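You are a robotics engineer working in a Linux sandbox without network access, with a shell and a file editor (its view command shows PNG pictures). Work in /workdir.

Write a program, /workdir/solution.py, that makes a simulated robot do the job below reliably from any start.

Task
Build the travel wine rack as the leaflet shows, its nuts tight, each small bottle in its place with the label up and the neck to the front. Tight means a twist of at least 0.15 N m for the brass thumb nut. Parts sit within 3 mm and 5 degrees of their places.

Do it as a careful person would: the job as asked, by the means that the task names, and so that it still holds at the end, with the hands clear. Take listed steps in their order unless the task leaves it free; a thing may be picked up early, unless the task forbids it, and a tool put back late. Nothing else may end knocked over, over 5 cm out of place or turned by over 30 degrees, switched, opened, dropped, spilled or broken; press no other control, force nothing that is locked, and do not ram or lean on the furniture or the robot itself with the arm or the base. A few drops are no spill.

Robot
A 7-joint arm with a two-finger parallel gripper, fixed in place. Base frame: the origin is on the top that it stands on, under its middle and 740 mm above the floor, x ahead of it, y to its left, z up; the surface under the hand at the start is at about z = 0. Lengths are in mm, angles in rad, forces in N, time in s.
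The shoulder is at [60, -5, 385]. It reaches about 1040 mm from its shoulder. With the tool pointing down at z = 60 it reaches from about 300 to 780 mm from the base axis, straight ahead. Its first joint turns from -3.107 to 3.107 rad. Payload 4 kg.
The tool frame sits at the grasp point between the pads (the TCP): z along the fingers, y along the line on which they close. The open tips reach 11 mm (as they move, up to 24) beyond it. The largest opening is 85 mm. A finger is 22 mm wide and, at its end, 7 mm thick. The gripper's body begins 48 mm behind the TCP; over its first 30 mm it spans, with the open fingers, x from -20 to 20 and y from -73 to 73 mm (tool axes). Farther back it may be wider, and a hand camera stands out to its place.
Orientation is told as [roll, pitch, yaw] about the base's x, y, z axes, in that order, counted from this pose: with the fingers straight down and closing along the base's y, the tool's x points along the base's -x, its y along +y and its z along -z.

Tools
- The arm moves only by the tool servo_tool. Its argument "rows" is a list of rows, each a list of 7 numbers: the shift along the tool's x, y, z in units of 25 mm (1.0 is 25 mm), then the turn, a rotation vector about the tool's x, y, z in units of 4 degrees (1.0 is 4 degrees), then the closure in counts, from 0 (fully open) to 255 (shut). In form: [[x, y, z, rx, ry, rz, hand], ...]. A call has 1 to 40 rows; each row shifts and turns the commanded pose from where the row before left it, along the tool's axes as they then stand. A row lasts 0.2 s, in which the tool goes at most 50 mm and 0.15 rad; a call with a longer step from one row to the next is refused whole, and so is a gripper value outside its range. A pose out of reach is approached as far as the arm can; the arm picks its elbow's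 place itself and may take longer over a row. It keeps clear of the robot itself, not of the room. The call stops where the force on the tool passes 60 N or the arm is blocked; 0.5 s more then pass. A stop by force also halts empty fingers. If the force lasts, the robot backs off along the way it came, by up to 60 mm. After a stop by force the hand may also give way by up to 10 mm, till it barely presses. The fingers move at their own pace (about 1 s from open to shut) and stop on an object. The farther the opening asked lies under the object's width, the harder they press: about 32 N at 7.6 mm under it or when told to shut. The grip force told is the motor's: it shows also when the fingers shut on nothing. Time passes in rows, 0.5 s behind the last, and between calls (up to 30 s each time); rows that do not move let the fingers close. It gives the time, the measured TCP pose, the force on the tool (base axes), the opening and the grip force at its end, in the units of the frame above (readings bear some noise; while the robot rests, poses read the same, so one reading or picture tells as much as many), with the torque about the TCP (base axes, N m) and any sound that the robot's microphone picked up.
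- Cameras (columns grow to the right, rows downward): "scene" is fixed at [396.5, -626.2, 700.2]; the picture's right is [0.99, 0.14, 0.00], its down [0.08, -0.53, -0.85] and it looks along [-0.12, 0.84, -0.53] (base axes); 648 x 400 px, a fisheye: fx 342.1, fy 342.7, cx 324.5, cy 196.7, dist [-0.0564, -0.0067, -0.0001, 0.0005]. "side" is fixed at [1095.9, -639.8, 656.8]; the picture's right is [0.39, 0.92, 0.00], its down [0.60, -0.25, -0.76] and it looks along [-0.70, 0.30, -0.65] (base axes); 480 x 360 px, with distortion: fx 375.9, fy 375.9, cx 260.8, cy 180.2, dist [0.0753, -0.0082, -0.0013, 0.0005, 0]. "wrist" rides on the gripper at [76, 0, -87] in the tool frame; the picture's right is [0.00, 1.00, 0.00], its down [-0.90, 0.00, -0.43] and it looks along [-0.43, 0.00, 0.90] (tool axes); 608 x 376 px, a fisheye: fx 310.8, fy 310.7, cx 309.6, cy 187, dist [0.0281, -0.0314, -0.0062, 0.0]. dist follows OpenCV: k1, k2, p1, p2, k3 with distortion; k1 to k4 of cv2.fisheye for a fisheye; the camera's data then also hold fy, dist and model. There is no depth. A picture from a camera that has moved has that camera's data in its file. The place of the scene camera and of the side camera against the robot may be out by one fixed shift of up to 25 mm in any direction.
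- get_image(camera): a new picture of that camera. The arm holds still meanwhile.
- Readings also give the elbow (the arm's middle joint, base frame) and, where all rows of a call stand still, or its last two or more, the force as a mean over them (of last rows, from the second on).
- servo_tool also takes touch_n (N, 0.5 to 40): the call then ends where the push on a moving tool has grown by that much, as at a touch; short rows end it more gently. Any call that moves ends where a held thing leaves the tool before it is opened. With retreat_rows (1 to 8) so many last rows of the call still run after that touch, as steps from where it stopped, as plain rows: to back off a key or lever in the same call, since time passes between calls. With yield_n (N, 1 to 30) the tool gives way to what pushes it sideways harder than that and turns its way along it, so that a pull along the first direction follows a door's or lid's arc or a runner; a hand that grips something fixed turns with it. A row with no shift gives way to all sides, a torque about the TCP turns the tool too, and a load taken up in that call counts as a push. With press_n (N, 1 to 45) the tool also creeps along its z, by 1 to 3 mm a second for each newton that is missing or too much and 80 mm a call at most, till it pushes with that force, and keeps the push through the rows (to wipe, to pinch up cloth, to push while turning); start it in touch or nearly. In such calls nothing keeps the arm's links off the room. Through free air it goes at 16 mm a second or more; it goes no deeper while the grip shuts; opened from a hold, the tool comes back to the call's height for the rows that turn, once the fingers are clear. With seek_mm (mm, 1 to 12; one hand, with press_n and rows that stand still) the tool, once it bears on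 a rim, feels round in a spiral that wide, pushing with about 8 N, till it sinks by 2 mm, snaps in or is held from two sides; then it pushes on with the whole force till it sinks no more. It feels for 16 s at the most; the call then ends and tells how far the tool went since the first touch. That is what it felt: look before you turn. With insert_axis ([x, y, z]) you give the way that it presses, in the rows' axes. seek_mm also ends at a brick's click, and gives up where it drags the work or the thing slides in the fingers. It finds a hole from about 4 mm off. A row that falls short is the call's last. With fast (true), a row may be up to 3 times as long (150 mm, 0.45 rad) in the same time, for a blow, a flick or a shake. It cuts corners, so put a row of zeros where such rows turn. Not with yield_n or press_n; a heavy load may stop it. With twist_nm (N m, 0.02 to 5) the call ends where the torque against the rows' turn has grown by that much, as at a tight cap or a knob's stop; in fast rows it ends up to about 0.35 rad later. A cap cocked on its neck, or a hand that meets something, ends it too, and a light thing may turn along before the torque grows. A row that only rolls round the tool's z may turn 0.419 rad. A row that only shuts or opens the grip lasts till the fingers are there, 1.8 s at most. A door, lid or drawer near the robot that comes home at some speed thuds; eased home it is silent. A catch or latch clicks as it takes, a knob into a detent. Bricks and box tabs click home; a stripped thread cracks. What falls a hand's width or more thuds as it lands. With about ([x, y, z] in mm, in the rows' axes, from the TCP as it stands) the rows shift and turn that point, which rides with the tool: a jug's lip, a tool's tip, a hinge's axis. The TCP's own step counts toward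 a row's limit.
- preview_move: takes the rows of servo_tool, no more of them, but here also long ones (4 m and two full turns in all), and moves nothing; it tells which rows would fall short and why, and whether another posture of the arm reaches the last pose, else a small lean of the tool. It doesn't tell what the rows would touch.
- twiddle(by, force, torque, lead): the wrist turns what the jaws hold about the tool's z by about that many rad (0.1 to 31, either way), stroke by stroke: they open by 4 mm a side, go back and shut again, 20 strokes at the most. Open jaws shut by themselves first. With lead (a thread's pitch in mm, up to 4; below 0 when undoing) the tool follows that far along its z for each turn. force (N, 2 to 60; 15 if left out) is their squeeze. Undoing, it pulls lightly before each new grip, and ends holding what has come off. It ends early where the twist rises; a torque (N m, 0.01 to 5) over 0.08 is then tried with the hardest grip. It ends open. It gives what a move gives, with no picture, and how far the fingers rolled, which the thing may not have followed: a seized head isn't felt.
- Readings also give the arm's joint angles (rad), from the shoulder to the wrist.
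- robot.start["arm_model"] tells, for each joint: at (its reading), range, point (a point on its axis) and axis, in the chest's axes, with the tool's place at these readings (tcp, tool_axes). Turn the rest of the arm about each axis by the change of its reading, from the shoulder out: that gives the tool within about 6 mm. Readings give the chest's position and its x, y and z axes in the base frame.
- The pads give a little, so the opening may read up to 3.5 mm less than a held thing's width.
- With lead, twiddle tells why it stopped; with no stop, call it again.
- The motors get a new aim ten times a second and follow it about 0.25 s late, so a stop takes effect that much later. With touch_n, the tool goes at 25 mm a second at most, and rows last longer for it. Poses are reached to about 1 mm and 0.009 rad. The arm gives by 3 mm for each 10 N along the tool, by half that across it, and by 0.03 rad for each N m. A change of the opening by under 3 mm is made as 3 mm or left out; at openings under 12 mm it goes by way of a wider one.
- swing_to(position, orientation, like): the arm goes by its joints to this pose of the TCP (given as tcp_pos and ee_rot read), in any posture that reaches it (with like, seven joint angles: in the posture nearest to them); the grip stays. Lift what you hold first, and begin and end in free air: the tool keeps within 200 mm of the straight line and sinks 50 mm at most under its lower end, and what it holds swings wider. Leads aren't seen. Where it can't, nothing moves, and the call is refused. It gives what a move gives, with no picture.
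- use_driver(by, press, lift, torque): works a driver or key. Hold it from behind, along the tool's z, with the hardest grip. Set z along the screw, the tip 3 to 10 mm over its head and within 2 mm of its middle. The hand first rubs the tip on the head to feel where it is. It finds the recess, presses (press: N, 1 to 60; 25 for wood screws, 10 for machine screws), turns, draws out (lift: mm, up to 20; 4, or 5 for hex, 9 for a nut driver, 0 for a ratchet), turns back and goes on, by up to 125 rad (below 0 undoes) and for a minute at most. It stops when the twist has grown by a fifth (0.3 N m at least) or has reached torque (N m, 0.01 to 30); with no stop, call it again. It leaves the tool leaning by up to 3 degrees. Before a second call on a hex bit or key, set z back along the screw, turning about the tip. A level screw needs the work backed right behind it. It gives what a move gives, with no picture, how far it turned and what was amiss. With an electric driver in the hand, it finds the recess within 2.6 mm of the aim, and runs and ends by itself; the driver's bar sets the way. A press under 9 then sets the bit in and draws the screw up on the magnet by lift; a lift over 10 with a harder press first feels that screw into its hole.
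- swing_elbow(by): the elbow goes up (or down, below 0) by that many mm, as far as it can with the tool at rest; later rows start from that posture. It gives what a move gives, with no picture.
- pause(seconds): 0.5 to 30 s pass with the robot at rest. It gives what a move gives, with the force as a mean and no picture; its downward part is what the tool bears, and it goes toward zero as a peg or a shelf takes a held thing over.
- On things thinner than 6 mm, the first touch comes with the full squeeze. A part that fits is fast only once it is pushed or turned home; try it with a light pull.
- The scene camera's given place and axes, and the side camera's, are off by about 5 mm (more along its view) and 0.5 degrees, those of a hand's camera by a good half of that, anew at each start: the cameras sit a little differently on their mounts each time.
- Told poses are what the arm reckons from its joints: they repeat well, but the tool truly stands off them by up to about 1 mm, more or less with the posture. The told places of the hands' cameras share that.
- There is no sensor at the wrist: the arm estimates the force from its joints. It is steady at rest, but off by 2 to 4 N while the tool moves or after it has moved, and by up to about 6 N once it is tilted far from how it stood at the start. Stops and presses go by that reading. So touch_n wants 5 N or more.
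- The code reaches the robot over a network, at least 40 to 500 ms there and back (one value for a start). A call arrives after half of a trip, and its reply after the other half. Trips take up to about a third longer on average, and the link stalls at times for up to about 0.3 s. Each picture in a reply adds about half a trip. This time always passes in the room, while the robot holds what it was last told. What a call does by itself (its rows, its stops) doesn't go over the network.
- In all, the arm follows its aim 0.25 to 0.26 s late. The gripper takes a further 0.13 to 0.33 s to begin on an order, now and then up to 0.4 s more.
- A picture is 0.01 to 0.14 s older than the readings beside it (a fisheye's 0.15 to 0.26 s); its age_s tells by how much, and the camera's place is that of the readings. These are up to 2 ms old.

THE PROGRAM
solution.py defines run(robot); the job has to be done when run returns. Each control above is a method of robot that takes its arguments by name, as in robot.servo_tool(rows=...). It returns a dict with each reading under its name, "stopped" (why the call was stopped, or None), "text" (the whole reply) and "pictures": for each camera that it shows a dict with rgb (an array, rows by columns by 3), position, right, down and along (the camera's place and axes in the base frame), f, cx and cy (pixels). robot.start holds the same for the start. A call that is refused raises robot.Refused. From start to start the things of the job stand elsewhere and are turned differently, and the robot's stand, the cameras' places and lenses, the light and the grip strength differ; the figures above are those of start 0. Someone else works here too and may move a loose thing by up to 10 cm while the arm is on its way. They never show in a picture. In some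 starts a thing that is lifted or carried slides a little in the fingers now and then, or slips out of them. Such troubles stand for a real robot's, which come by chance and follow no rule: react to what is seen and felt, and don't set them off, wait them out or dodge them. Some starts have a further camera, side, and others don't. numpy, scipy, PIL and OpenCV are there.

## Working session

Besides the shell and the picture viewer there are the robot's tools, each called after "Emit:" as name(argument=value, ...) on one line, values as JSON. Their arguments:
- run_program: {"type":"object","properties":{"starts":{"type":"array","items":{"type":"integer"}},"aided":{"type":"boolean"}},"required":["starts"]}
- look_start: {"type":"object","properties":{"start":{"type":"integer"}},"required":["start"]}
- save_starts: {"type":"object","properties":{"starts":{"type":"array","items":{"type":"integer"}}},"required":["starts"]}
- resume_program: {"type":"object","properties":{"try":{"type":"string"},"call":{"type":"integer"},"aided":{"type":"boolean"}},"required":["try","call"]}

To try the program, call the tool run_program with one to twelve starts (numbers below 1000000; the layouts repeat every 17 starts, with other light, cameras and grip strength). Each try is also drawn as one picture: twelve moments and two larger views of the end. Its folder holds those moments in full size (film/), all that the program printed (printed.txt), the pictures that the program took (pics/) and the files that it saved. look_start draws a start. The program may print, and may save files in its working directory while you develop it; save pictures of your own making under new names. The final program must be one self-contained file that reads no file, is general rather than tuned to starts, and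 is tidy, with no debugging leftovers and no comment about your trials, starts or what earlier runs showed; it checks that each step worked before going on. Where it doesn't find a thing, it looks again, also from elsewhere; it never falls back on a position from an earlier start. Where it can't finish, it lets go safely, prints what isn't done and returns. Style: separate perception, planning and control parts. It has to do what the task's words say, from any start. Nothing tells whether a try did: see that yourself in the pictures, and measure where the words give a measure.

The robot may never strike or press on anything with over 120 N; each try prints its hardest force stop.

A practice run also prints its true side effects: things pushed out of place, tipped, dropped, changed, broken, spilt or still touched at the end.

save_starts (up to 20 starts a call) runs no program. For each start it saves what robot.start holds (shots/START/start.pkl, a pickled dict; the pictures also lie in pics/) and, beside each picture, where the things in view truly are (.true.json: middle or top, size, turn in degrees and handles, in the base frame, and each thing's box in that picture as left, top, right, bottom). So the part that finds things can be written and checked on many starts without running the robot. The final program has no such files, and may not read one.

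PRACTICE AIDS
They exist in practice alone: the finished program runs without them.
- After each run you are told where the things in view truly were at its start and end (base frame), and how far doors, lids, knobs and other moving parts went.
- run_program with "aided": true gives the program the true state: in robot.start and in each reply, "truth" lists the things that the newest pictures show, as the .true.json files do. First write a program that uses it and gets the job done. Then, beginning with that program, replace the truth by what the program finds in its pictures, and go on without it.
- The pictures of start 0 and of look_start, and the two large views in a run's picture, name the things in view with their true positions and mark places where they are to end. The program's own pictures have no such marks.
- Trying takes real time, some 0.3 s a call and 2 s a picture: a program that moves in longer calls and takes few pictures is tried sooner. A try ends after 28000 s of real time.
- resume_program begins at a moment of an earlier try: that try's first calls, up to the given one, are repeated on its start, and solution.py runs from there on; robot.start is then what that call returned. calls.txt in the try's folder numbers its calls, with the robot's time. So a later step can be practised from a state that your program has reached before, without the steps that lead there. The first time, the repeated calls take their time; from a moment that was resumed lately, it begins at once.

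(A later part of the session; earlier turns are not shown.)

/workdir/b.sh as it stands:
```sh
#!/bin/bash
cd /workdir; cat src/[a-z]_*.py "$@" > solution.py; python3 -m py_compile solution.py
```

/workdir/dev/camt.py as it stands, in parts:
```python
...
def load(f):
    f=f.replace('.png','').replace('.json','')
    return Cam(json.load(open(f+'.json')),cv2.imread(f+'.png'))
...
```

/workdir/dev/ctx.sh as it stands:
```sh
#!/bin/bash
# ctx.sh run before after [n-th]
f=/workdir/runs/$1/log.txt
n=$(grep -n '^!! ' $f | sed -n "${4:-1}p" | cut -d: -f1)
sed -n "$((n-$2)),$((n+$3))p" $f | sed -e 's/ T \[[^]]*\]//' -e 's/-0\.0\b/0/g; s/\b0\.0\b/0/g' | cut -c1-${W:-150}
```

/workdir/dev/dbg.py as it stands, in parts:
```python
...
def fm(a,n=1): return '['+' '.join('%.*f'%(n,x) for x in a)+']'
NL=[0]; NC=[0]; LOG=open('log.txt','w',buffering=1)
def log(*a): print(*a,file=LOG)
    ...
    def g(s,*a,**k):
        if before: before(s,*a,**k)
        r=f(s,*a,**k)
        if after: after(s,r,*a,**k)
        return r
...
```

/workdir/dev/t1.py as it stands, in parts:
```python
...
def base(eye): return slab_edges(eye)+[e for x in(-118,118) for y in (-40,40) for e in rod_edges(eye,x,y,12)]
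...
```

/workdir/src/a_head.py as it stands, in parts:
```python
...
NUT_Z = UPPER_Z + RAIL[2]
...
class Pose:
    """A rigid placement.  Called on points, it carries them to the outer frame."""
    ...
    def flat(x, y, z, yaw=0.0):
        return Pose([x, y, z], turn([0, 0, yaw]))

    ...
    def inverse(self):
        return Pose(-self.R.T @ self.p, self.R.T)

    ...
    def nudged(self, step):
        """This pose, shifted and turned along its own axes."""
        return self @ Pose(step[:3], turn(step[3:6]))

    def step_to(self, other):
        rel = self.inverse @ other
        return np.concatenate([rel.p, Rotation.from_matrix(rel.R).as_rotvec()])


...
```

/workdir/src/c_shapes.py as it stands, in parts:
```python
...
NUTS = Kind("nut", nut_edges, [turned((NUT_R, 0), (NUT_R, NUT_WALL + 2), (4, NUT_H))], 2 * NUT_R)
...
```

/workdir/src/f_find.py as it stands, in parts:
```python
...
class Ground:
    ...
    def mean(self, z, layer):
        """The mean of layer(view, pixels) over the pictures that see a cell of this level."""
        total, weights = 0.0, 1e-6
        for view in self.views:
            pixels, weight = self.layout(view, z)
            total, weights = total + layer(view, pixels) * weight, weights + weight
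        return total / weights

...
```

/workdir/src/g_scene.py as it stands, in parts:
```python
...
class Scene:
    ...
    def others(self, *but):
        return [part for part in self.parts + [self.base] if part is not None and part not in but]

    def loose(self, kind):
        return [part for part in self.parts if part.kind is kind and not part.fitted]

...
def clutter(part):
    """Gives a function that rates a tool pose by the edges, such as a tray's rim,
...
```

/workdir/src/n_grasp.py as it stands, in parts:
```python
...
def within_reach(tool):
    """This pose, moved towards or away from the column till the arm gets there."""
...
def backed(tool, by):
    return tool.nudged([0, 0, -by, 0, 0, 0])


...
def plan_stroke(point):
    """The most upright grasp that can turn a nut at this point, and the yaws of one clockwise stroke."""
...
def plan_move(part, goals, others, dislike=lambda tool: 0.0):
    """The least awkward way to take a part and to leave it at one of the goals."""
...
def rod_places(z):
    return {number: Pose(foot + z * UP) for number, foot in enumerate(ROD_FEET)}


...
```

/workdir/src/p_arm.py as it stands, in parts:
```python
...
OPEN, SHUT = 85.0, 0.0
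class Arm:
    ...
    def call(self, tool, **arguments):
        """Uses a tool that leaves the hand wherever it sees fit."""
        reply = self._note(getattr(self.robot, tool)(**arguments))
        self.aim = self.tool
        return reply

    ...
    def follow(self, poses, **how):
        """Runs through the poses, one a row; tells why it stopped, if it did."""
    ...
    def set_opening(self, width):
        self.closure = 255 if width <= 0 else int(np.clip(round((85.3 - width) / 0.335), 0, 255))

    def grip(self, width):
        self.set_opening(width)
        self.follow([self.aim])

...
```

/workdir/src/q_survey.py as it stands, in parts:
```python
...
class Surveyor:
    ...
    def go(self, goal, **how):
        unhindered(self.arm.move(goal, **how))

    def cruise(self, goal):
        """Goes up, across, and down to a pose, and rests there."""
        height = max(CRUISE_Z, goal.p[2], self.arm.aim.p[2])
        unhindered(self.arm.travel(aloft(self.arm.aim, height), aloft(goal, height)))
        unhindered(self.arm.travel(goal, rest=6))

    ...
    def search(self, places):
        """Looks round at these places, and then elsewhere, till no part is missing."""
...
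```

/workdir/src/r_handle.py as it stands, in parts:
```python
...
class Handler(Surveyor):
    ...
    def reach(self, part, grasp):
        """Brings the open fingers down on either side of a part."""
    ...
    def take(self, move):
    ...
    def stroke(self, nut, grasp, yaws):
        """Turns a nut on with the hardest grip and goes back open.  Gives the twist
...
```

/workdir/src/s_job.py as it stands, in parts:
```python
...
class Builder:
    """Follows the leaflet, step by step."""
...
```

View /tmp/a.png

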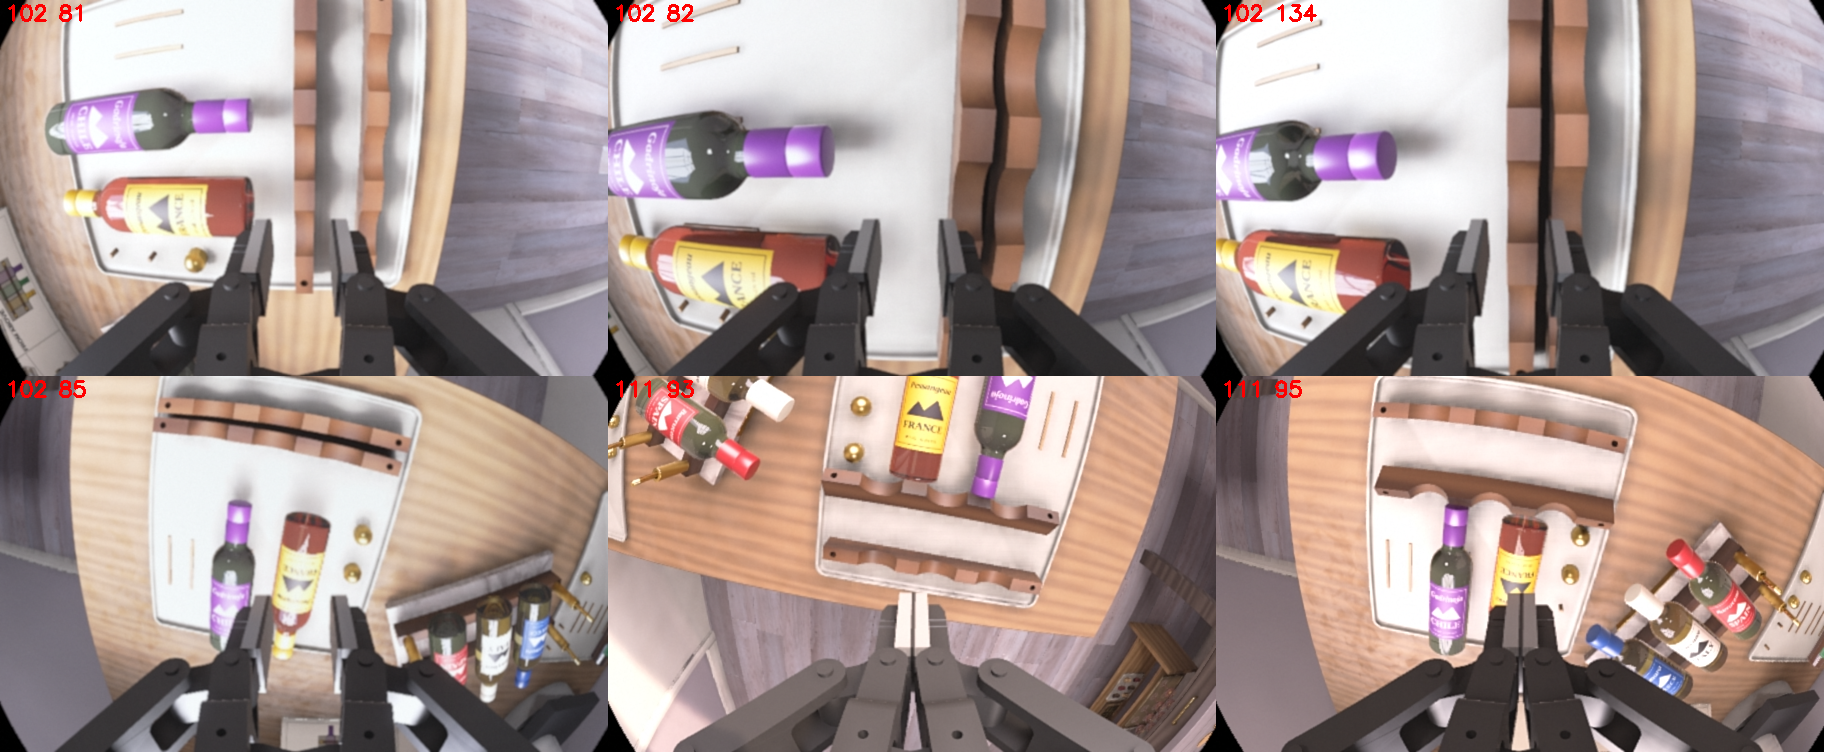

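```bash
cd /workdir && cat > dev/ev.sh <<'E'
#!/bin/bash
# ev.sh run [from-pattern]: the main events
grep -E '^(==|!!|find|    SOUND)' /workdir/runs/$1/log.txt | sed -e 's/-0\.0\b/0/g; s/\b0\.0\b/0/g; s/; the commanded.*//; s/pitch,roll //; s/\(SOUND c[0-9]*\).*heard:/\1/' | cut -c1-${W:-120} | awk '/^find/{n++; if(n>1){last=$0; next}} !/^find/{if(n>1)print last" (x"n")"; n=0} {print}' | sed -n "/${2:-==}/,\$p"
E
chmod +x dev/ev.sh; dev/ev.sh 016_start104 "TAKE nut"; echo; dev/ev.sh 016_start105 "TAKE nut" | head -12; echo; dev/ev.sh 016_start112 "TAKE nut"; for s in 104 105 112; do dev/ctx.sh 016_start$s 3 0; done
```

```text
== TAKE nut [131.1 -311.8 5.0 0 0 165.0] to [-118.0 -40.0 128.0 0 0 0] [0 0] c419
    SOUND c461 thud
== TIGHTEN [462.1 -342.8 131.9] lean 0.00 20 c464
!! MISHAP c469 the nut is not where it was
find [462.1 -342.8 131.9] missing [('nut', None)]
find [442.2 -300.0 52.1] missing [] (x3)
== TAKE nut [569.5 -351.3 5.0 0 0 150.0] to [-118.0 -40.0 128.0 0 0 0] [0 0] c510
== TIGHTEN [462.2 -343.3 133.0] lean 0.00 20 c545
== TAKE nut [129.8 -361.8 5.0 0 0 165.0] to [-118.0 40.0 128.0 0 0 0] [0 0] c625
== TIGHTEN [383.4 -336.9 133.4] lean 0.00 20 c657
== TAKE nut [569.2 -301.1 5.0 0 0 165.0] to [118.0 -40.0 128.0 0 0 0] [-4.0 0] c737
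== TIGHTEN [471.5 -104.9 133.5] lean 0.00 20 c767
== TAKE nut [457.6 -391.2 0 0 0 -135.0] to [118.0 40.0 128.0 0 0 0] [8.0 0] c869
!! MISHAP c886 the fingers did not close on the nut
find [457.3 -393.6 28.4] missing [('nut', None)]
find [437.4 -311.7 77.1] missing [] (x3)
== TAKE nut [461.0 -392.8 0 0 0 150.0] to [118.0 40.0 128.0 0 0 0] [-8.0 0] c925
!! MISHAP c938 the nut is not where it was
find [461.0 -392.8 0] missing []
== TAKE nut [460.9 -391.3 5.0 0 0 135.0] to [118.0 40.0 128.0 0 0 0] [-8.0 0] c953
!! MISHAP c966 the nut is not where it was
find [460.9 -391.3 5.0] missing []
== TAKE nut [460.7 -391.4 5.0 0 0 90.0] to [118.0 40.0 128.0 0 0 0] [-12.0 0] c980
!! MISHAP c1048 the nut does not go onto the rods
find [460.7 -390.7 4.7] missing [('nut', None)]
find [460.7 -390.7 4.7] missing [] (x2)
== TAKE nut [460.8 -391.3 5.0 0 0 -120.0] to [118.0 40.0 128.0 0 0 0] [4.0 0] c1083
!! MISHAP c1093 the nut is not where it was
find [460.8 -391.3 5.0] missing [('nut', None)]
find [436.6 -311.6 77.1] missing [] (x2)
== TAKE nut [646.4 -175.8 5.0 0 0 -135.0] to [118.0 40.0 128.0 0 0 0] [0 0] c1120
!! MISHAP c1124 the nut is not where it was

== TAKE nut [670.0 -345.6 5.0 0 0 150.0] to [-118.0 -40.0 128.0 0 0 180.0] [0 0] c589
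== TIGHTEN [347.3 -241.9 132.4] lean 0.00 20 c619
== TAKE nut [670.3 -295.6 5.0 0 0 150.0] to [-118.0 40.0 128.0 0 0 180.0] [0 0] c729
!! MISHAP c732 the nut is not where it was
find [670.3 -295.6 5.0] missing []
== TAKE nut [251.0 -295.9 5.0 0 0 165.0] to [-118.0 40.0 128.0 0 0 180.0] [0 0] c744
== TIGHTEN [340.6 -162.4 134.1] lean 0.00 20 c774
== TAKE nut [255.7 -345.7 5.0 0 0 165.0] to [118.0 -40.0 128.0 0 0 180.0] [0 0] c897
== TIGHTEN [582.3 -224.1 133.3] lean 0.00 20 c922
== TAKE nut [725.6 -340.2 5.0 0 0 120.0] to [118.0 40.0 128.0 0 0 180.0] [8.0 0] c1038
== TIGHTEN [578.0 -144.7 132.6] lean 0.00 20 c1072
== TAKE green bottle [34.3 -287.5 29.5 0 0 -83.8] to [0 -37.0 140.5 0 0 -90.0] [0 0] c1185

== TAKE nut [519.4 -301.8 5.0 0 0 -180.0] to [-118.0 -40.0 128.0 0 0 180.0] [-8.0 0] c410
== TIGHTEN [211.8 -154.9 132.6] lean 0.14 17 c442
== TAKE nut [519.3 -351.7 5.0 0 0 -165.0] to [-118.0 40.0 128.0 0 0 180.0] [-4.0 0] c528
!! MISHAP c534 the fingers met something beside the nut
find [519.3 -351.7 5.0] missing []
== TAKE nut [519.3 -351.9 5.0 0 0 150.0] to [-118.0 40.0 128.0 0 0 180.0] [-4.0 0] c547
== TIGHTEN [270.0 -100.5 132.7] lean 0.07 20 c577
!! MISHAP c666 stopped in row 11: the held thing left the tool
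== TIGHTEN [269.8 -100.9 128.0] lean 0.07 18 c668
!! MISHAP c671 the nut is not where it was
find [269.8 -100.9 128.0] missing [('nut', None)]
find [333.1 -222.5 36.9] missing [] (x3)
== TAKE nut [102.8 -291.2 5.0 0 0 165.0] to [-118.0 40.0 128.0 0 0 180.0] [-4.0 0] c710
!! MISHAP c767 the nut does not go onto the rods
find [103.0 -291.2 4.7] missing []
== TAKE nut [101.8 -291.3 5.0 0 0 165.0] to [-118.0 40.0 128.0 0 0 180.0] [0 0] c789
!! MISHAP c824 the nut does not go onto the rods
find [102.0 -291.3 4.7] missing []
== TAKE nut [102.0 -291.5 5.0 0 0 165.0] to [-118.0 40.0 128.0 0 0 180.0] [0 0] c845
!! MISHAP c875 the nut does not go onto the rods
find [102.0 -291.4 4.8] missing []
== TAKE nut [101.8 -291.4 5.0 0 0 165.0] to [-118.0 40.0 128.0 0 0 180.0] [0 0] c898
!! MISHAP c931 the nut does not go onto the rods
== TIGHTEN [462.1 -342.8 131.9] lean 0.00 20 c464
  L102  nut [8.3 -2.4 0 0 0 0] q0.52 dome0.8 flank0.2 foot0.2
  L103  nut [0.9 -4.1 0 0 0 0] q0.38 dome0.2 flank0.5 foot0.7
!! MISHAP c469 the nut is not where it was
  L159  nut [0 0 -1.5 0 0 0] q0.94 dome1.0 flank0.7 foot1.0
== TAKE nut [670.3 -295.6 5.0 0 0 150.0] to [-118.0 40.0 128.0 0 0 180.0] pitch,roll [0 0] c729
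  L160  nut [10.0 8.9 0 0 0 0] q0.15 dome0.3 flank0.0 foot0.0
!! MISHAP c732 the nut is not where it was
  L105  nut [0.5 -0.2 0 0 0 0] q1.00 dome1.0 flank1.0 foot1.0
  L106  nut [0.1 0.3 -0.1 0 0 0] q0.99 dome1.0 flank0.9 foot1.0
    >to c534 t1194 [530.4 -359.9 46.6] e [0 0 0 0 0 0] F [-2.6 2.3 -2.4] w 30.8 g0 el39 J [-0.18 0.71] 0.89 r 10: touch
!! MISHAP c534 the fingers met something beside the nut
```

```bash
cd /workdir && cat > dev/lg.sh <<'E'
#!/bin/bash
# lg.sh run from-call to-call
awk -v a=$2 -v b=$3 '{if(match($0,/ c[0-9]+/)){c=substr($0,RSTART+2,RLENGTH-2)+0} if(c>=a&&c<=b)print}' /workdir/runs/$1/log.txt | sed -e 's/ T \[[^]]*\]//' -e 's/ e \[[^]]*\]//' -e 's/ el[0-9]* J .*\] [-0-9.]*//' -e 's/-0\.0\b/0/g; s/\b0\.0\b/0/g; s/^ *//; s/\(SOUND c[0-9]*\).*heard:/\1/' | grep -v swing_elbow | cut -c1-${W:-130}
E
chmod +x dev/lg.sh; dev/lg.sh 016_start104 435 468; echo; dev/lg.sh 016_start112 650 671;  dev/lg.sh 016_start104 880 887
```

```text
grip0 c436 t795 [130.8 -311.9 32.1] F [1.4 -0.4 0.7] w 21.1 g33 
L98 HELD nut [0 -0.2 0.3 0 0 0] q1.00 dome1.0 foot1.0
L99 HELD nut [0 -0.2 0.5 0 0 0] q0.96 dome1.0 foot0.9
L99  base [-3.2 0 0.1 0 0 -0.3] q0.81 rod0.5 slab1.0 tip0.2
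>to c444 t806 [464.2 -342.7 167.3] F [0.7 0 0.3] w 21.1 g33 
z 140.3
land5 c451 t820 [465.1 -342.0 167.6] F [0.5 0.4 0.8] w 21.1 g33 
>to c452 t822 [464.6 -342.3 162.9] F [0.5 0 1.3] w 21.1 g33 r 5: touch
z 135.9
servo_tool c453 t830 [464.1 -337.0 159.6] F [1.7 -1.3 0.8] w 20.5 g32 r 5: it sank and bears again, or is held from two sides
L100 HELD nut [0 -0.2 -2.9 0 0 0] q0.79 dome0.5 foot1.0
L100  base [-0.6 1.0 0 0 0 -0.8] q0.86 rod0.4 slab1.0 tip0.8
>to c457 t835 [462.2 -343.7 169.9] F [1.7 -0.1 0.7] w 20.5 g33 
z 139.7
land1 c459 t838 [462.2 -343.4 169.7] F [2.2 0.5 0] w 20.5 g32 
>to c460 t840 [461.6 -342.8 162.2] F [0.9 0 1.1] w 20.5 g33 r 5: touch
z 132.0
SOUND c461 thud
grip31 c461 t842 [461.7 -342.8 162.1] F [1.4 -0.1 0.7] w 30.7 g0 
AFTER
L101  nut [-0.4 -2.6 0.3 0 0 0] q0.39 dome0.2 flank0.5 foot0.5
== TIGHTEN [462.1 -342.8 131.9] lean 0.00 20 c464
L102  nut [8.3 -2.4 0 0 0 0] q0.52 dome0.8 flank0.2 foot0.2
L103  nut [0.9 -4.1 0 0 0 0] q0.38 dome0.2 flank0.5 foot0.7

stroke c650 t1506 z128.0 twist -0.05 el46
stroke c654 t1519 z128.0 twist 0.03 el47
L120  nut [0 0 -1.2 0 0 0] q0.89 dome1.0 flank0.3 foot1.0
stroke c660 t1535 z128.0 twist -0.07 el48
stroke c664 t1548 z128.0 twist 0.21 el47
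> c666 t1554 [267.7 -96.4 159.7] F [-2.9 0.9 0.9] w 0 g28 r 11: the held thing left the tool
!! MISHAP c666 stopped in row 11: the held thing left the tool; the commanded pose is now the measured one
== TIGHTEN [269.8 -100.9 128.0] lean 0.07 18 c668
L121  nut [2.0 5.5 0 0 0 0] q0.26 dome0.0 flank0.6 foot0.5
!! MISHAP c671 the nut is not where it was
find [269.8 -100.9 128.0] missing [('nut', None)]
find [255.7 -180.4 71.5] missing [('nut', None)]
land4 c881 t1831 [456.2 -393.0 28.2] F [0.2 -0.5 1.2] w 30.7 g0 
L151  nut [-0.4 1.1 0 0 0 0] q0.50 dome0.7 flank0.3 foot0.4
land1 c884 t1835 [457.3 -393.7 28.4] F [1.0 -0.6 1.8] w 30.7 g0 
L152  nut [-0.3 0.5 0 0 0 0] q0.53 dome0.8 flank0.6 foot0.2
grip0 c886 t1837 [457.3 -393.6 28.4] F [0.9 -0.6 2.1] w 25.1 g32 
!! MISHAP c886 the fingers did not close on the nut
grip31 c887 t1838 [457.3 -393.6 28.4] F [1.0 -0.7 1.9] w 31.3 g0 
```

```bash
cd /workdir && cat > dev/tw.py <<'E'
import re,sys,glob
for f in sorted(glob.glob(f'/workdir/runs/{sys.argv[1]}*/log.txt')):
    L=open(f).read().split('\n'); g=[int(x) for x in re.findall(r' g(\d+) ',' '.join(l for l in L if 'grip0' in l))]
    print(f.split('/')[-2],'grip',max(g) if g else 0); cur=None
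    for l in L:
        if l.startswith('=='):
            if cur: print(cur)
            cur=None
            if 'TIGHTEN' in l: cur='  '+re.search(r'(\d+\.\d)\] (lean \S+)',l).expand(r'\1 \2')+': '; on=0
        elif cur and 'stroke' in l: cur+='%d '%round(100*float(re.search(r'twist (\S+)',l).group(1))); on=1
        elif cur and on and re.search(r'L\d+  nut',l): m=re.search(r'nut \[\S+ (\S+) (\S+) .* q(\S+)',l); cur+='|z%s| '%m.group(2)
    if cur: print(cur)
E
python3 dev/tw.py 016
```

```text
016_start102 grip 28
016_start103 grip 34
  133.3 lean 0.00: 10 -6 11 -12 6 3 0 26 5 -10 3 1 5 15 4 9 -3 |z-0.6| -8 -11 2 -21 |z-0.7| 12 -12 -14 -15 |z-1.0| 
  133.1 lean 0.00: -2 6 1 -20 6 10 5 -7 4 -3 -2 2 -2 2 17 14 |z-0.1| 
  134.3 lean 0.00: 2 0 0 7 16 1 9 -13 -10 -12 11 -16 -3 9 -2 14 -15 -26 |z0.5| 3 -2 22 2 -1 |z0.5| 
  133.5 lean 0.00: -2 -1 7 -15 -7 0 -5 -2 -7 -11 8 -2 4 -7 19 9 13 |z0.0| 
016_start104 grip 33
  131.9 lean 0.00: 
  133.0 lean 0.00: 6 4 -10 8 8 -9 9 -1 9 1 8 11 1 9 18 37 |z-0.7| 
  133.4 lean 0.00: 7 15 2 -15 -5 17 11 0 -6 1 -5 7 -3 -1 14 19 30 |z-0.6| 
  133.5 lean 0.00: 3 2 1 10 -1 -5 -10 -16 1 -4 22 -7 12 -3 3 13 8 |z-0.5| 5 11 6 17 |z-0.3| 
016_start105 grip 27
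  132.4 lean 0.00: -1 0 -4 13 -5 1 1 0 4 -7 -1 -1 -1 13 13 |z-1.6| 16 3 13 6 |z-1.5| 17 17 16 8 |z-1.5| 
  134.1 lean 0.00: 6 5 -18 3 -3 -16 7 1 4 11 5 9 -9 12 -21 -5 5 -16 -13 |z0.0| -8 3 3 -17 |z-0.2| -7 1 0 -8 |z0.3| 
  133.3 lean 0.00: 8 0 8 15 -37 7 -21 2 -13 10 0 8 15 10 -24 15 -17 |z-1.3| -22 -8 -7 9 |z-1.0| 2 5 -34 -11 |z-1.1| 
  132.6 lean 0.00: -9 25 14 -7 3 2 9 -5 13 22 -3 13 5 -13 -4 -4 |z-1.3| -7 -7 9 -10 |z-1.4| -20 -7 -5 5 |z-1.4| 
016_start106 grip 37
  133.5 lean 0.00: 1 1 1 1 -1 0 -4 17 -4 -1 -4 11 1 0 10 13 11 |z-0.2| 5 14 14 18 |z-0.1| 
  133.3 lean 0.28: -7 15 5 6 9 4 15 4 13 17 10 7 19 20 13 
  128.0 lean 0.28: -4 1 9 17 1 1 |z-1.0| 
  132.6 lean 0.00: 16 4 9 4 4 1 3 -9 -7 7 15 2 -2 -11 41 26 |z-0.4| 
  133.6 lean 0.00: 3 -11 -8 1 0 -2 -2 2 11 8 9 -4 -1 -2 -17 -18 -12 -31 |z-0.2| -2 -3 -11 -16 |z-0.4| -14 -14 -14 -17 |z-0.4| 
016_start107 grip 37
016_start108 grip 37
  133.6 lean 0.00: 1 -5 7 4 1 8 -1 4 -3 1 2 1 6 1 18 30 30 20 |z0.2| 
  133.0 lean 0.00: 0 -4 2 6 0 -4 3 8 3 -1 3 3 -3 9 30 27 |z-0.9| 
  133.8 lean 0.00: 9 8 -1 -4 -6 0 -2 4 9 2 1 1 5 2 15 10 16 |z-0.0| 
  132.8 lean 0.00: 9 0 15 2 7 6 2 -2 6 -1 1 5 -1 6 12 11 |z-1.1| 20 20 19 18 |z-1.1| 
016_start109 grip 36
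  133.3 lean 0.00: -5 10 1 0 3 2 8 4 -1 -4 1 2 0 10 -3 15 12 |z-1.0| 5 13 8 -7 |z-1.0| 4 2 8 12 |z-1.3| 
  133.4 lean 0.00: 12 -4 3 11 -3 7 6 0 5 -4 -8 9 2 5 16 28 20 |z-0.4| 
  133.3 lean 0.00: 8 5 -2 9 9 2 4 -1 5 -3 4 4 -2 -9 20 18 9 |z-0.9| 
  133.2 lean 0.00: -2 -4 2 14 -3 4 4 7 -6 -3 0 2 -1 -2 27 9 29 |z-0.6| 
016_start110 grip 44
  133.5 lean 0.00: 3 1 -1 3 5 -2 -3 3 2 3 3 1 6 -3 43 41 34 |z-0.6| 
  133.6 lean 0.07: 3 7 2 5 0 7 3 0 5 2 3 1 1 1 6 33 
  128.0 lean 0.07: 31 24 26 36 36 |z0.1| 
  133.4 lean 0.00: 5 -2 -1 13 8 -6 6 1 0 0 -3 11 -5 1 -4 -5 3 |z0.0| -11 -16 4 -2 |z0.2| 7 -16 -8 4 |z-0.3| 
  133.5 lean 0.00: -7 0 3 10 -2 -2 3 0 -5 -13 11 7 4 -3 11 5 20 |z-0.1| 
016_start111 grip 33
016_start112 grip 38
  132.6 lean 0.14: 6 2 10 -4 0 2 4 4 5 0 6 0 1 11 13 8 16 18 |z-1.5| 
  132.7 lean 0.07: 18 -4 -7 -5 1 5 13 3 -1 -1 4 4 0 2 -5 3 |z-1.2| -7 21 
  128.0 lean 0.07: 
016_start113 grip 46
  133.5 lean 0.07: -1 6 -2 8 -4 -2 3 5 2 3 3 5 4 4 29 30 34 |z-3.3| 
  133.8 lean 0.00: -4 -5 2 -8 -5 4 -2 0 -4 4 -2 -2 0 0 -2 -25 -10 -10 |z0.5| -13 -6 -2 -1 -3 |z-0.0| -5 -13 -4 -4 |z-0.1| 
  133.1 lean 0.00: 2 13 5 -1 2 -1 -11 9 -1 4 -5 -2 7 0 -15 5 |z0.5| 0 -16 -4 -11 3 |z0.7| -12 -15 3 0 6 -11 |z0.3| 
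  133.5 lean 0.00: 5 1 -1 5 1 2 -2 -3 -3 -1 0 -1 -1 2 35 33 33 25 |z-0.1| 
```

```bash
cd /workdir && python3 - <<'E'
import json,glob
f=glob.glob('shots/4/pics/*.true.json')
for x in f:
    for t in json.load(open(x))['things']:
        if 'nut' in t['name']: print(t)
E
grep -h -i -B2 -A3 "twist at the wrist" runs/011_*/*.txt | cut -c1-400 | head -20; grep -n "twiddle" dev/e8.py | cut -c1-250
```

```text
{'name': 'walnut rail', 'centre': [286.0, -294.0, 20.0], 'size': [260.0, 16.0, 30.0], 'yaw': 48.0, 'tilt': 0, 'foot_top_z': [5.0, 35.0], 'box': [92, -121, 286, 31]}
{'name': 'walnut rail', 'centre': [326.0, -331.0, 20.0], 'size': [260.0, 16.0, 30.0], 'yaw': 48.0, 'tilt': 0, 'foot_top_z': [5.0, 35.0], 'box': [75, -99, 265, 60]}
{'name': 'walnut rail', 'centre': [735.0, 157.0, 20.0], 'size': [260.0, 16.0, 30.0], 'yaw': 45.0, 'tilt': 0, 'foot_top_z': [5.0, 35.0], 'box': [436, 180, 516, 283]}
{'name': 'walnut rail', 'centre': [774.0, 119.0, 20.0], 'size': [260.0, 16.0, 30.0], 'yaw': 45.0, 'tilt': 0, 'foot_top_z': [5.0, 35.0], 'box': [411, 200, 497, 299]}
{'name': 'brass thumb nut', 'centre': [283.0, -140.0, 16.0], 'size': [22.0, 22.0, 22.0], 'yaw': 48.0, 'tilt': 0, 'foot_top_z': [5.0, 27.0], 'box': [310, -74, 327, -57]}
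{'name': 'walnut rail', 'centre': [286.0, -294.0, 20.0], 'size': [260.0, 16.0, 30.0], 'yaw': 48.0, 'tilt': 0, 'foot_top_z': [5.0, 35.0], 'box': [157, 52, 192, 115]}
{'name': 'walnut rail', 'centre': [326.0, -331.0, 20.0], 'size': [260.0, 16.0, 30.0], 'yaw': 48.0, 'tilt': 0, 'foot_top_z': [5.0, 35.0], 'box': [140, 56, 174, 121]}
{'name': 'walnut rail', 'centre': [735.0, 157.0, 20.0], 'size': [260.0, 16.0, 30.0], 'yaw': 45.0, 'tilt': 0, 'foot_top_z': [5.0, 35.0], 'box': [231, 213, 285, 326]}
{'name': 'walnut rail', 'centre': [774.0, 119.0, 20.0], 'size': [260.0, 16.0, 30.0], 'yaw': 45.0, 'tilt': 0, 'foot_top_z': [5.0, 35.0], 'box': [208, 222, 260, 338]}
{'name': 'brass thumb nut', 'centre': [283.0, -140.0, 16.0], 'size': [22.0, 22.0, 22.0], 'yaw': 48.0, 'tilt': 0, 'foot_top_z': [5.0, 27.0], 'box': [217, 92, 225, 102]}
{'name': 'walnut rail', 'centre': [286.0, -294.0, 20.0], 'size': [260.0, 16.0, 30.0], 'yaw': 48.0, 'tilt': 0, 'foot_top_z': [5.0, 35.0], 'box': [107, 47, 146, 126]}
{'name': 'walnut rail', 'centre': [326.0, -331.0, 20.0], 'size': [260.0, 16.0, 30.0], 'yaw': 48.0, 'tilt': 0, 'foot_top_z': [5.0, 35.0], 'box': [94, 49, 133, 128]}
{'name': 'walnut rail', 'centre': [735.0, 157.0, 20.0], 'size': [260.0, 16.0, 30.0], 'yaw': 45.0, 'tilt': 0, 'foot_top_z': [5.0, 35.0], 'box': [42, 252, 101, 371]}
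{'name': 'walnut rail', 'centre': [774.0, 119.0, 20.0], 'size': [260.0, 16.0, 30.0], 'yaw': 45.0, 'tilt': 0, 'foot_top_z': [5.0, 35.0], 'box': [30, 248, 87, 364]}
{'name': 'brass thumb nut', 'centre': [283.0, -140.0, 16.0], 'size': [22.0, 22.0, 22.0], 'yaw': 48.0, 'tilt': 0, 'foot_top_z': [5.0, 27.0], 'box': [140, 110, 150, 122]}
fingers rolled: 4.957
strokes: 4
stopped: the twist at the wrist rose to the torque asked for
tw 736.7 [442.8, -166.1, 155.1] [0. 0. 0. 0. 0. 0.] F [1.8, -0.9, -0.2] T [0.35, 0.31, -0.09] w 31.6 0.0 the twist at the wrist rose to the torque asked for
t: 748.3
tcp_pos: [443.1, -166.3, 155.0]
ee_rot: [-0.005, 0.007, 1.164]
--
fingers rolled: 0.017
strokes: 2
stopped: the twist at the wrist rose to the torque asked for
tw 748.3 [443.1, -166.3, 155.0] [0. 0. 0. 0. 0. 0.] F [0.6, -0.6, -0.1] T [0.26, 0.11, 0.02] w 32.1 0.0 the twist at the wrist rose to the torque asked for
89:        r=a.call('twiddle',by=25,force=15,torque=.25,lead=1.0); print(r['text']); show(a,'tw')
```

```bash
cd /workdir && cat > dev/e16.py <<'E'

def truth(arm,name='thumb'):
    r=arm.robot.get_image(camera='wrist'); NC[0]+=1; NL[0]+=1
    with open('looks.txt','a') as f: f.write('{}\n')
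    return [(t['centre'],t['yaw']) for t in r['truth'] if name in t['name'] or 'marble' in t['name']] if not isinstance(r['truth'],dict) else r['truth']
def tw(arm,**k):
    t=arm.reply['t']; p=arm.tool; r=arm.call('twiddle',**k)
    log('TW',k,'dt%.0f'%(r['t']-t),'moved',fm(p.step_to(arm.tool),2),[x for x in r['text'].split('\n') if x.startswith(('fingers','strokes','stopped','heard'))]); return r
def _build(b):
    h,sc,arm=b.hands,b.scene,b.arm
    places=rod_places(NUT_Z)
    def perch(xy,k):
        nut=min(sc.loose(NUTS),key=lambda p:np.linalg.norm(p.pose.p[:2]-xy))
        mv=plan_move(nut,[sc.base.pose@places[k]],sc.others(nut),clutter(nut)); place=sc.base.pose.inverse@mv.goal
        h.take(mv); h.perch(place)
        grasp,yaws=plan_stroke(nut.pose.p)
        if grasp.lean==0: yaws=yaws[len(yaws)//2:]
        nut.pose=Pose.flat(*nut.pose.p,yaws[0]); arm.set_opening(grasp.opening)
        h.cruise(within_reach(backed(Pose.flat(*nut.pose.p, np.mean(yaws)) @ grasp.tool, 85))); h.reach(nut,grasp)
        return nut,grasp,yaws
    nut,grasp,yaws=perch([283,-139],2)
    log(truth(arm))
    for i in range(5):
        r=tw(arm,by=31,force=15,torque=.2,lead=1.0); log(truth(arm))
        if r['stopped'] and 'rose' in r['stopped']: break
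    for tq in (.15,.2,.25,.3,.4,.6):
        tw(arm,by=.2,force=15,torque=tq,lead=1.0); log(truth(arm))
    arm.grip(SHUT); p=arm.aim
    for i in range(20):
        arm.follow([p.nudged([0,0,0,0,0,.06*i])]*2); log('step %.2f'%(.06*i),'Tz %.2f'%arm.torque[2],'F',fm(arm.force),'w',arm.opening,truth(arm) if i%2 else '')
    arm.grip(31); log('open Tz %.2f'%arm.torque[2],truth(arm))
    for tq in (.2,.3):
        tw(arm,by=.2,force=15,torque=tq,lead=1.0); log(truth(arm))
    nut.slack=False; h.go(backed(arm.aim,30),step=10)
    nut,grasp,yaws=perch([580,153],1)
    for i in range(24):
        h.stroke(nut,grasp,yaws)
        if nut.pose.p[2]<129.2:
            at=arm.aim; r=tw(arm,by=.15,force=15,torque=.2,lead=1.0); arm.grip(grasp.opening); h.go(at,rest=3); log(truth(arm,'zz'))
            if r['stopped'] and 'rose' in r['stopped']: break
    for tq in (.2,.3):
        at=arm.aim; tw(arm,by=.15,force=15,torque=tq,lead=1.0); arm.grip(grasp.opening); h.go(at,rest=3)
    h.go(backed(arm.aim,30),step=10)
Builder.build=_build
E
./b.sh dev/dbg.py dev/e16.py; echo 013_start38/ck0386.pkl > dev/resume
```

```text
(no output)
```

Emit:
resume_program(try="013_start38", call=386, aided=true)

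```text
start 38: the program ran to its end; ended at 1718 s after 294 calls; force stops 0; side effects: none; picture: runs/017_start38/film.png
truly, at the start (base frame, mm): marble rack base middle [353.0, 113.0, 68.0], turned 45.0 degrees; small green-labelled bottle middle [118.0, -278.0, 30.0], turned -132.0 degrees; small red-labelled bottle middle [165.0, -221.0, 30.0], turned 48.0 degrees; small blue-labelled bottle middle [218.0, -169.0, 30.0], turned -132.0 degrees; walnut rail middle [286.0, -294.0, 20.0], turned 48.0 degrees; brass spacer middle [209.0, -72.0, 31.0], turned 48.0 degrees; walnut rail middle [326.0, -331.0, 20.0], turned 48.0 degrees; brass spacer middle [246.0, -106.0, 31.0], turned 48.0 degrees; small white-labelled bottle middle [709.0, 328.0, 30.0], turned 45.0 degrees; small purple-labelled bottle middle [660.0, 272.0, 30.0], turned -135.0 degrees; small yellow-labelled bottle middle [604.0, 223.0, 30.0], turned 45.0 degrees; walnut rail middle [735.0, 157.0, 20.0], turned 45.0 degrees; brass spacer middle [510.0, 224.0, 31.0], turned 45.0 degrees; walnut rail middle [774.0, 119.0, 20.0], turned 45.0 degrees; brass spacer middle [545.0, 189.0, 31.0], turned 45.0 degrees; brass thumb nut middle [283.0, -139.0, 16.0], turned 48.0 degrees
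truly, at the end (base frame, mm): marble rack base middle [354.0, 113.0, 68.0], turned 45.0 degrees; small green-labelled bottle middle [118.0, -278.0, 30.0], turned -132.0 degrees; small red-labelled bottle middle [332.0, 39.0, 59.0], turned -135.0 degrees; small blue-labelled bottle middle [428.0, 135.0, 59.0], turned -135.0 degrees; walnut rail middle [326.0, 142.0, 113.0], turned -135.0 degrees; brass spacer middle [408.0, 226.0, 72.0], turned 107.0 degrees; walnut rail middle [382.0, 85.0, 31.0], turned -135.0 degrees; brass spacer middle [243.0, 58.0, 72.0], turned 106.0 degrees; small white-labelled bottle middle [381.0, 86.0, 59.0], turned -135.0 degrees; small purple-labelled bottle middle [660.0, 272.0, 30.0], turned -135.0 degrees; small yellow-labelled bottle middle [604.0, 223.0, 30.0], turned 45.0 degrees; walnut rail middle [325.0, 142.0, 31.0], turned 45.0 degrees; brass spacer middle [299.0, 2.0, 72.0], turned 49.0 degrees; walnut rail middle [382.0, 86.0, 113.0], turned 45.0 degrees; brass spacer middle [466.0, 170.0, 72.0], turned 57.0 degrees; brass thumb nut middle [465.0, 169.0, 139.0], turned -167.0 degrees
```

```bash
cd /workdir; grep -E '^(TW|\[|step|open|!!|   stroke)' runs/017_start38/log.txt | sed -e "s/'force': 15, //; s/, 'lead': 1.0//; s/stopped: //; s/\.0\b//g; s/(\[35[0-9], 11[0-9], 68\], 45), //" | cut -c1-210
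```

```text
[([464, 169, 145], -148)]
TW {'by': 31, 'torque': 0.2} dt65 moved [0.02 0.53 2.60 0.00 0.02 -2.61] ['fingers rolled: 16.232', 'strokes: 6']
[([464, 169, 142], 10)]
TW {'by': 31, 'torque': 0.2} dt73 moved [-0.30 0.04 2.70 0.00 -0.01 0.01] ['fingers rolled: 15.708', 'strokes: 6']
[([464, 169, 140], -169)]
TW {'by': 31, 'torque': 0.2} dt42 moved [0.62 0.49 0.90 -0.00 -0.00 -1.11] ['fingers rolled: 5.812', 'strokes: 4', 'the twist at the wrist rose to the torque asked for']
[([464, 169, 139], -150)]
TW {'by': 0.2, 'torque': 0.15} dt12 moved [-0.28 -0.04 0.10 0.00 0.00 0.01] ['fingers rolled: 0.017', 'strokes: 2', 'the twist at the wrist rose to the torque asked for']
[([464, 169, 139], -150)]
TW {'by': 0.2, 'torque': 0.2} dt13 moved [0.08 -0.06 0.30 -0.00 -0.00 0.05] ['fingers rolled: 0', 'strokes: 2', 'the twist at the wrist rose to the torque asked for']
[([464, 169, 139], -154)]
TW {'by': 0.2, 'torque': 0.25} dt13 moved [0.22 -0.05 0.10 -0.00 0.00 0.02] ['fingers rolled: 0.017', 'strokes: 2', 'the twist at the wrist rose to the torque asked for']
[([464, 169, 139], -155)]
TW {'by': 0.2, 'torque': 0.3} dt13 moved [-0.06 -0.07 0.30 -0.00 0.00 0.12] ['fingers rolled: 0.017', 'strokes: 2', 'the twist at the wrist rose to the torque asked for']
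[([464, 169, 139], -162)]
TW {'by': 0.2, 'torque': 0.4} dt13 moved [-0.21 -0.06 0.20 0.00 -0.00 0.06] ['fingers rolled: 0.017', 'strokes: 2', 'the twist at the wrist rose to the torque asked for']
[([464, 169, 139], -163)]
TW {'by': 0.2, 'torque': 0.6} dt6 moved [-0.20 0.10 0.10 0.00 0.00 0.20] ['fingers rolled: 0.209', 'strokes: 1']
[([464, 169, 139], -166)]
step 0.00 Tz 0.40 F [0.2 -1 0.3] w 21.6 
step 0.06 Tz 0.52 F [1.3 -0.1 0.6] w 21.6 [([464, 169, 139], -166)]
step 0.12 Tz 0.46 F [-0.4 -0.2 -0.4] w 21.6 
step 0.18 Tz 0.22 F [0.9 -1.6 0.3] w 22 [([464, 169, 139], -166)]
step 0.24 Tz 0.20 F [1.5 -1.8 1.7] w 22 
step 0.30 Tz 0.20 F [1.3 -1.1 1.1] w 22 [([464, 169, 139], -166)]
step 0.36 Tz -0.03 F [2.9 -2.4 0.5] w 21.6 
step 0.42 Tz 0.03 F [0.8 -2.8 1.1] w 21.6 [([464, 169, 139], -166)]
step 0.48 Tz 0.16 F [0.4 -2.1 0.6] w 21.2 
step 0.54 Tz -0.01 F [0.3 -2.7 0.3] w 20.9 [([464, 169, 139], -166)]
step 0.60 Tz 0.17 F [1.7 -4.3 -0.3] w 20.9 
step 0.66 Tz 0.39 F [2.3 -3.8 1] w 20.9 [([464, 169, 139], -166)]
step 0.72 Tz 0.55 F [1 -3.9 1.7] w 20.9 
step 0.78 Tz 0.48 F [0.5 -3.8 1.7] w 21.2 [([464, 169, 139], -167)]
step 0.84 Tz 0.63 F [2.1 -4.7 1] w 21.6 
step 0.90 Tz 0.31 F [0.3 -4.1 1.2] w 21.6 [([464, 169, 139], -167)]
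step 0.96 Tz 0.45 F [-0.3 -3.6 0.7] w 22 
step 1.02 Tz 0.22 F [-0.5 -3.8 0.6] w 22 [([464, 169, 139], -167)]
step 1.08 Tz 0.20 F [-1.7 -3.5 1.1] w 22 
step 1.14 Tz 0.08 F [-1.9 -5.2 0.9] w 21.6 [([464, 169, 139], -167)]
open Tz 0.01 [([464, 169, 139], -167)]
TW {'by': 0.2, 'torque': 0.2} dt19 moved [0.30 -0.11 0.20 -0.00 -0.01 -1.07] ['fingers rolled: 0', 'strokes: 2', 'the twist at the wrist rose to the torque asked for']
[([464, 169, 139], -167)]
TW {'by': 0.2, 'torque': 0.3} dt12 moved [-0.37 -0.15 0.11 -0.00 0.00 0.01] ['fingers rolled: 0.017', 'strokes: 2', 'the twist at the wrist rose to the torque asked for']
[([464, 169, 139], -167)]
   stroke c529 t1300 z132.9 twist -0.12 el59
   stroke c533 t1311 z132.5 twist 0.25 el58
   stroke c537 t1323 z132.1 twist -0.04 el59
   stroke c541 t1334 z131.8 twist 0.03 el56
   stroke c545 t1346 z131.4 twist 0.04 el51
   stroke c549 t1358 z131.1 twist 0.09 el48
   stroke c553 t1370 z130.7 twist 0.10 el46
   stroke c557 t1381 z130.4 twist 0.18 el44
   stroke c561 t1393 z130 twist 0.17 el43
   stroke c565 t1405 z129.7 twist 0.18 el42
   stroke c569 t1417 z129.3 twist 0.18 el42
   stroke c573 t1428 z128.9 twist 0.24 el41
TW {'by': 0.15, 'torque': 0.2} dt5 moved [-0.57 -5.80 -2.76 0.01 -0.00 0.16] ['fingers rolled: 0.157', 'strokes: 1']
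[([354, 113, 68], 45)]
   stroke c581 t1449 z128.6 twist 0.07 el35
TW {'by': 0.15, 'torque': 0.2} dt6 moved [0.24 0.59 0.24 -0.00 -0.01 0.16] ['fingers rolled: 0.157', 'strokes: 1']
[([354, 113, 68], 45)]
   stroke c589 t1470 z128.2 twist 0.00 el34
TW {'by': 0.15, 'torque': 0.2} dt6 moved [0.35 1.27 0.00 0.00 -0.01 0.15] ['fingers rolled: 0.157', 'strokes: 1']
[([354, 113, 68], 45)]
   stroke c597 t1490 z128 twist -0.04 el33
TW {'by': 0.15, 'torque': 0.2} dt6 moved [-0.18 0.83 0.16 0.00 0.00 0.15] ['fingers rolled: 0.157', 'strokes: 1']
[([354, 113, 68], 45)]
   stroke c605 t1510 z128 twist -0.03 el32
TW {'by': 0.15, 'torque': 0.2} dt6 moved [-0.25 1.25 0.49 0.00 -0.00 0.16] ['fingers rolled: 0.157', 'strokes: 1']
[([354, 113, 68], 45)]
   stroke c613 t1531 z128 twist 0.11 el31
TW {'by': 0.15, 'torque': 0.2} dt6 moved [-0.14 1.11 -0.17 0.00 -0.00 0.16] ['fingers rolled: 0.157', 'strokes: 1']
[([354, 113, 68], 45)]
   stroke c621 t1551 z128 twist 0.07 el31
TW {'by': 0.15, 'torque': 0.2} dt6 moved [-0.11 1.23 0.24 -0.00 -0.00 0.15] ['fingers rolled: 0.157', 'strokes: 1']
[([354, 113, 68], 45)]
   stroke c629 t1571 z128 twist 0.05 el31
TW {'by': 0.15, 'torque': 0.2} dt6 moved [-0.16 0.73 0.25 0.00 -0.00 0.15] ['fingers rolled: 0.157', 'strokes: 1']
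[([354, 113, 68], 45)]
   stroke c637 t1591 z128 twist 0.10 el31
TW {'by': 0.15, 'torque': 0.2} dt6 moved [-0.88 1.01 0.56 -0.00 0.00 0.15] ['fingers rolled: 0.157', 'strokes: 1']
[([354, 113, 68], 45)]
   stroke c645 t1611 z128 twist 0.29 el30
TW {'by': 0.15, 'torque': 0.2} dt12 moved [0.12 0.79 0.07 -0.00 -0.00 0.13] ['fingers rolled: 0.157', 'strokes: 2']
[([354, 113, 68], 45)]
   stroke c653 t1638 z128 twist 0.48 el29
TW {'by': 0.15, 'torque': 0.2} dt5 moved [-0.13 1.12 -0.17 0.00 -0.00 0.15] ['fingers rolled: 0.157', 'strokes: 1']
[([354, 113, 68], 45)]
   stroke c661 t1658 z128 twist 0.53 el29
TW {'by': 0.15, 'torque': 0.2} dt5 moved [0.35 0.77 0.21 0.00 -0.00 0.15] ['fingers rolled: 0.157', 'strokes: 1']
[([354, 113, 68], 45)]
   stroke c669 t1679 z128 twist 0.51 el29
TW {'by': 0.15, 'torque': 0.2} dt12 moved [-0.27 0.64 0.28 -0.00 -0.00 0.03] ['fingers rolled: 0', 'strokes: 2', 'the twist at the wrist rose to the torque asked for']
[([354, 113, 68], 45)]
TW {'by': 0.15, 'torque': 0.2} dt12 moved [0.28 1.68 -0.08 -0.01 -0.01 -0.00] ['fingers rolled: 0', 'strokes: 2', 'the twist at the wrist rose to the torque asked for']
TW {'by': 0.15, 'torque': 0.3} dt5 moved [0.14 1.29 -0.04 -0.00 0.00 0.15] ['fingers rolled: 0.157', 'strokes: 1']
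```

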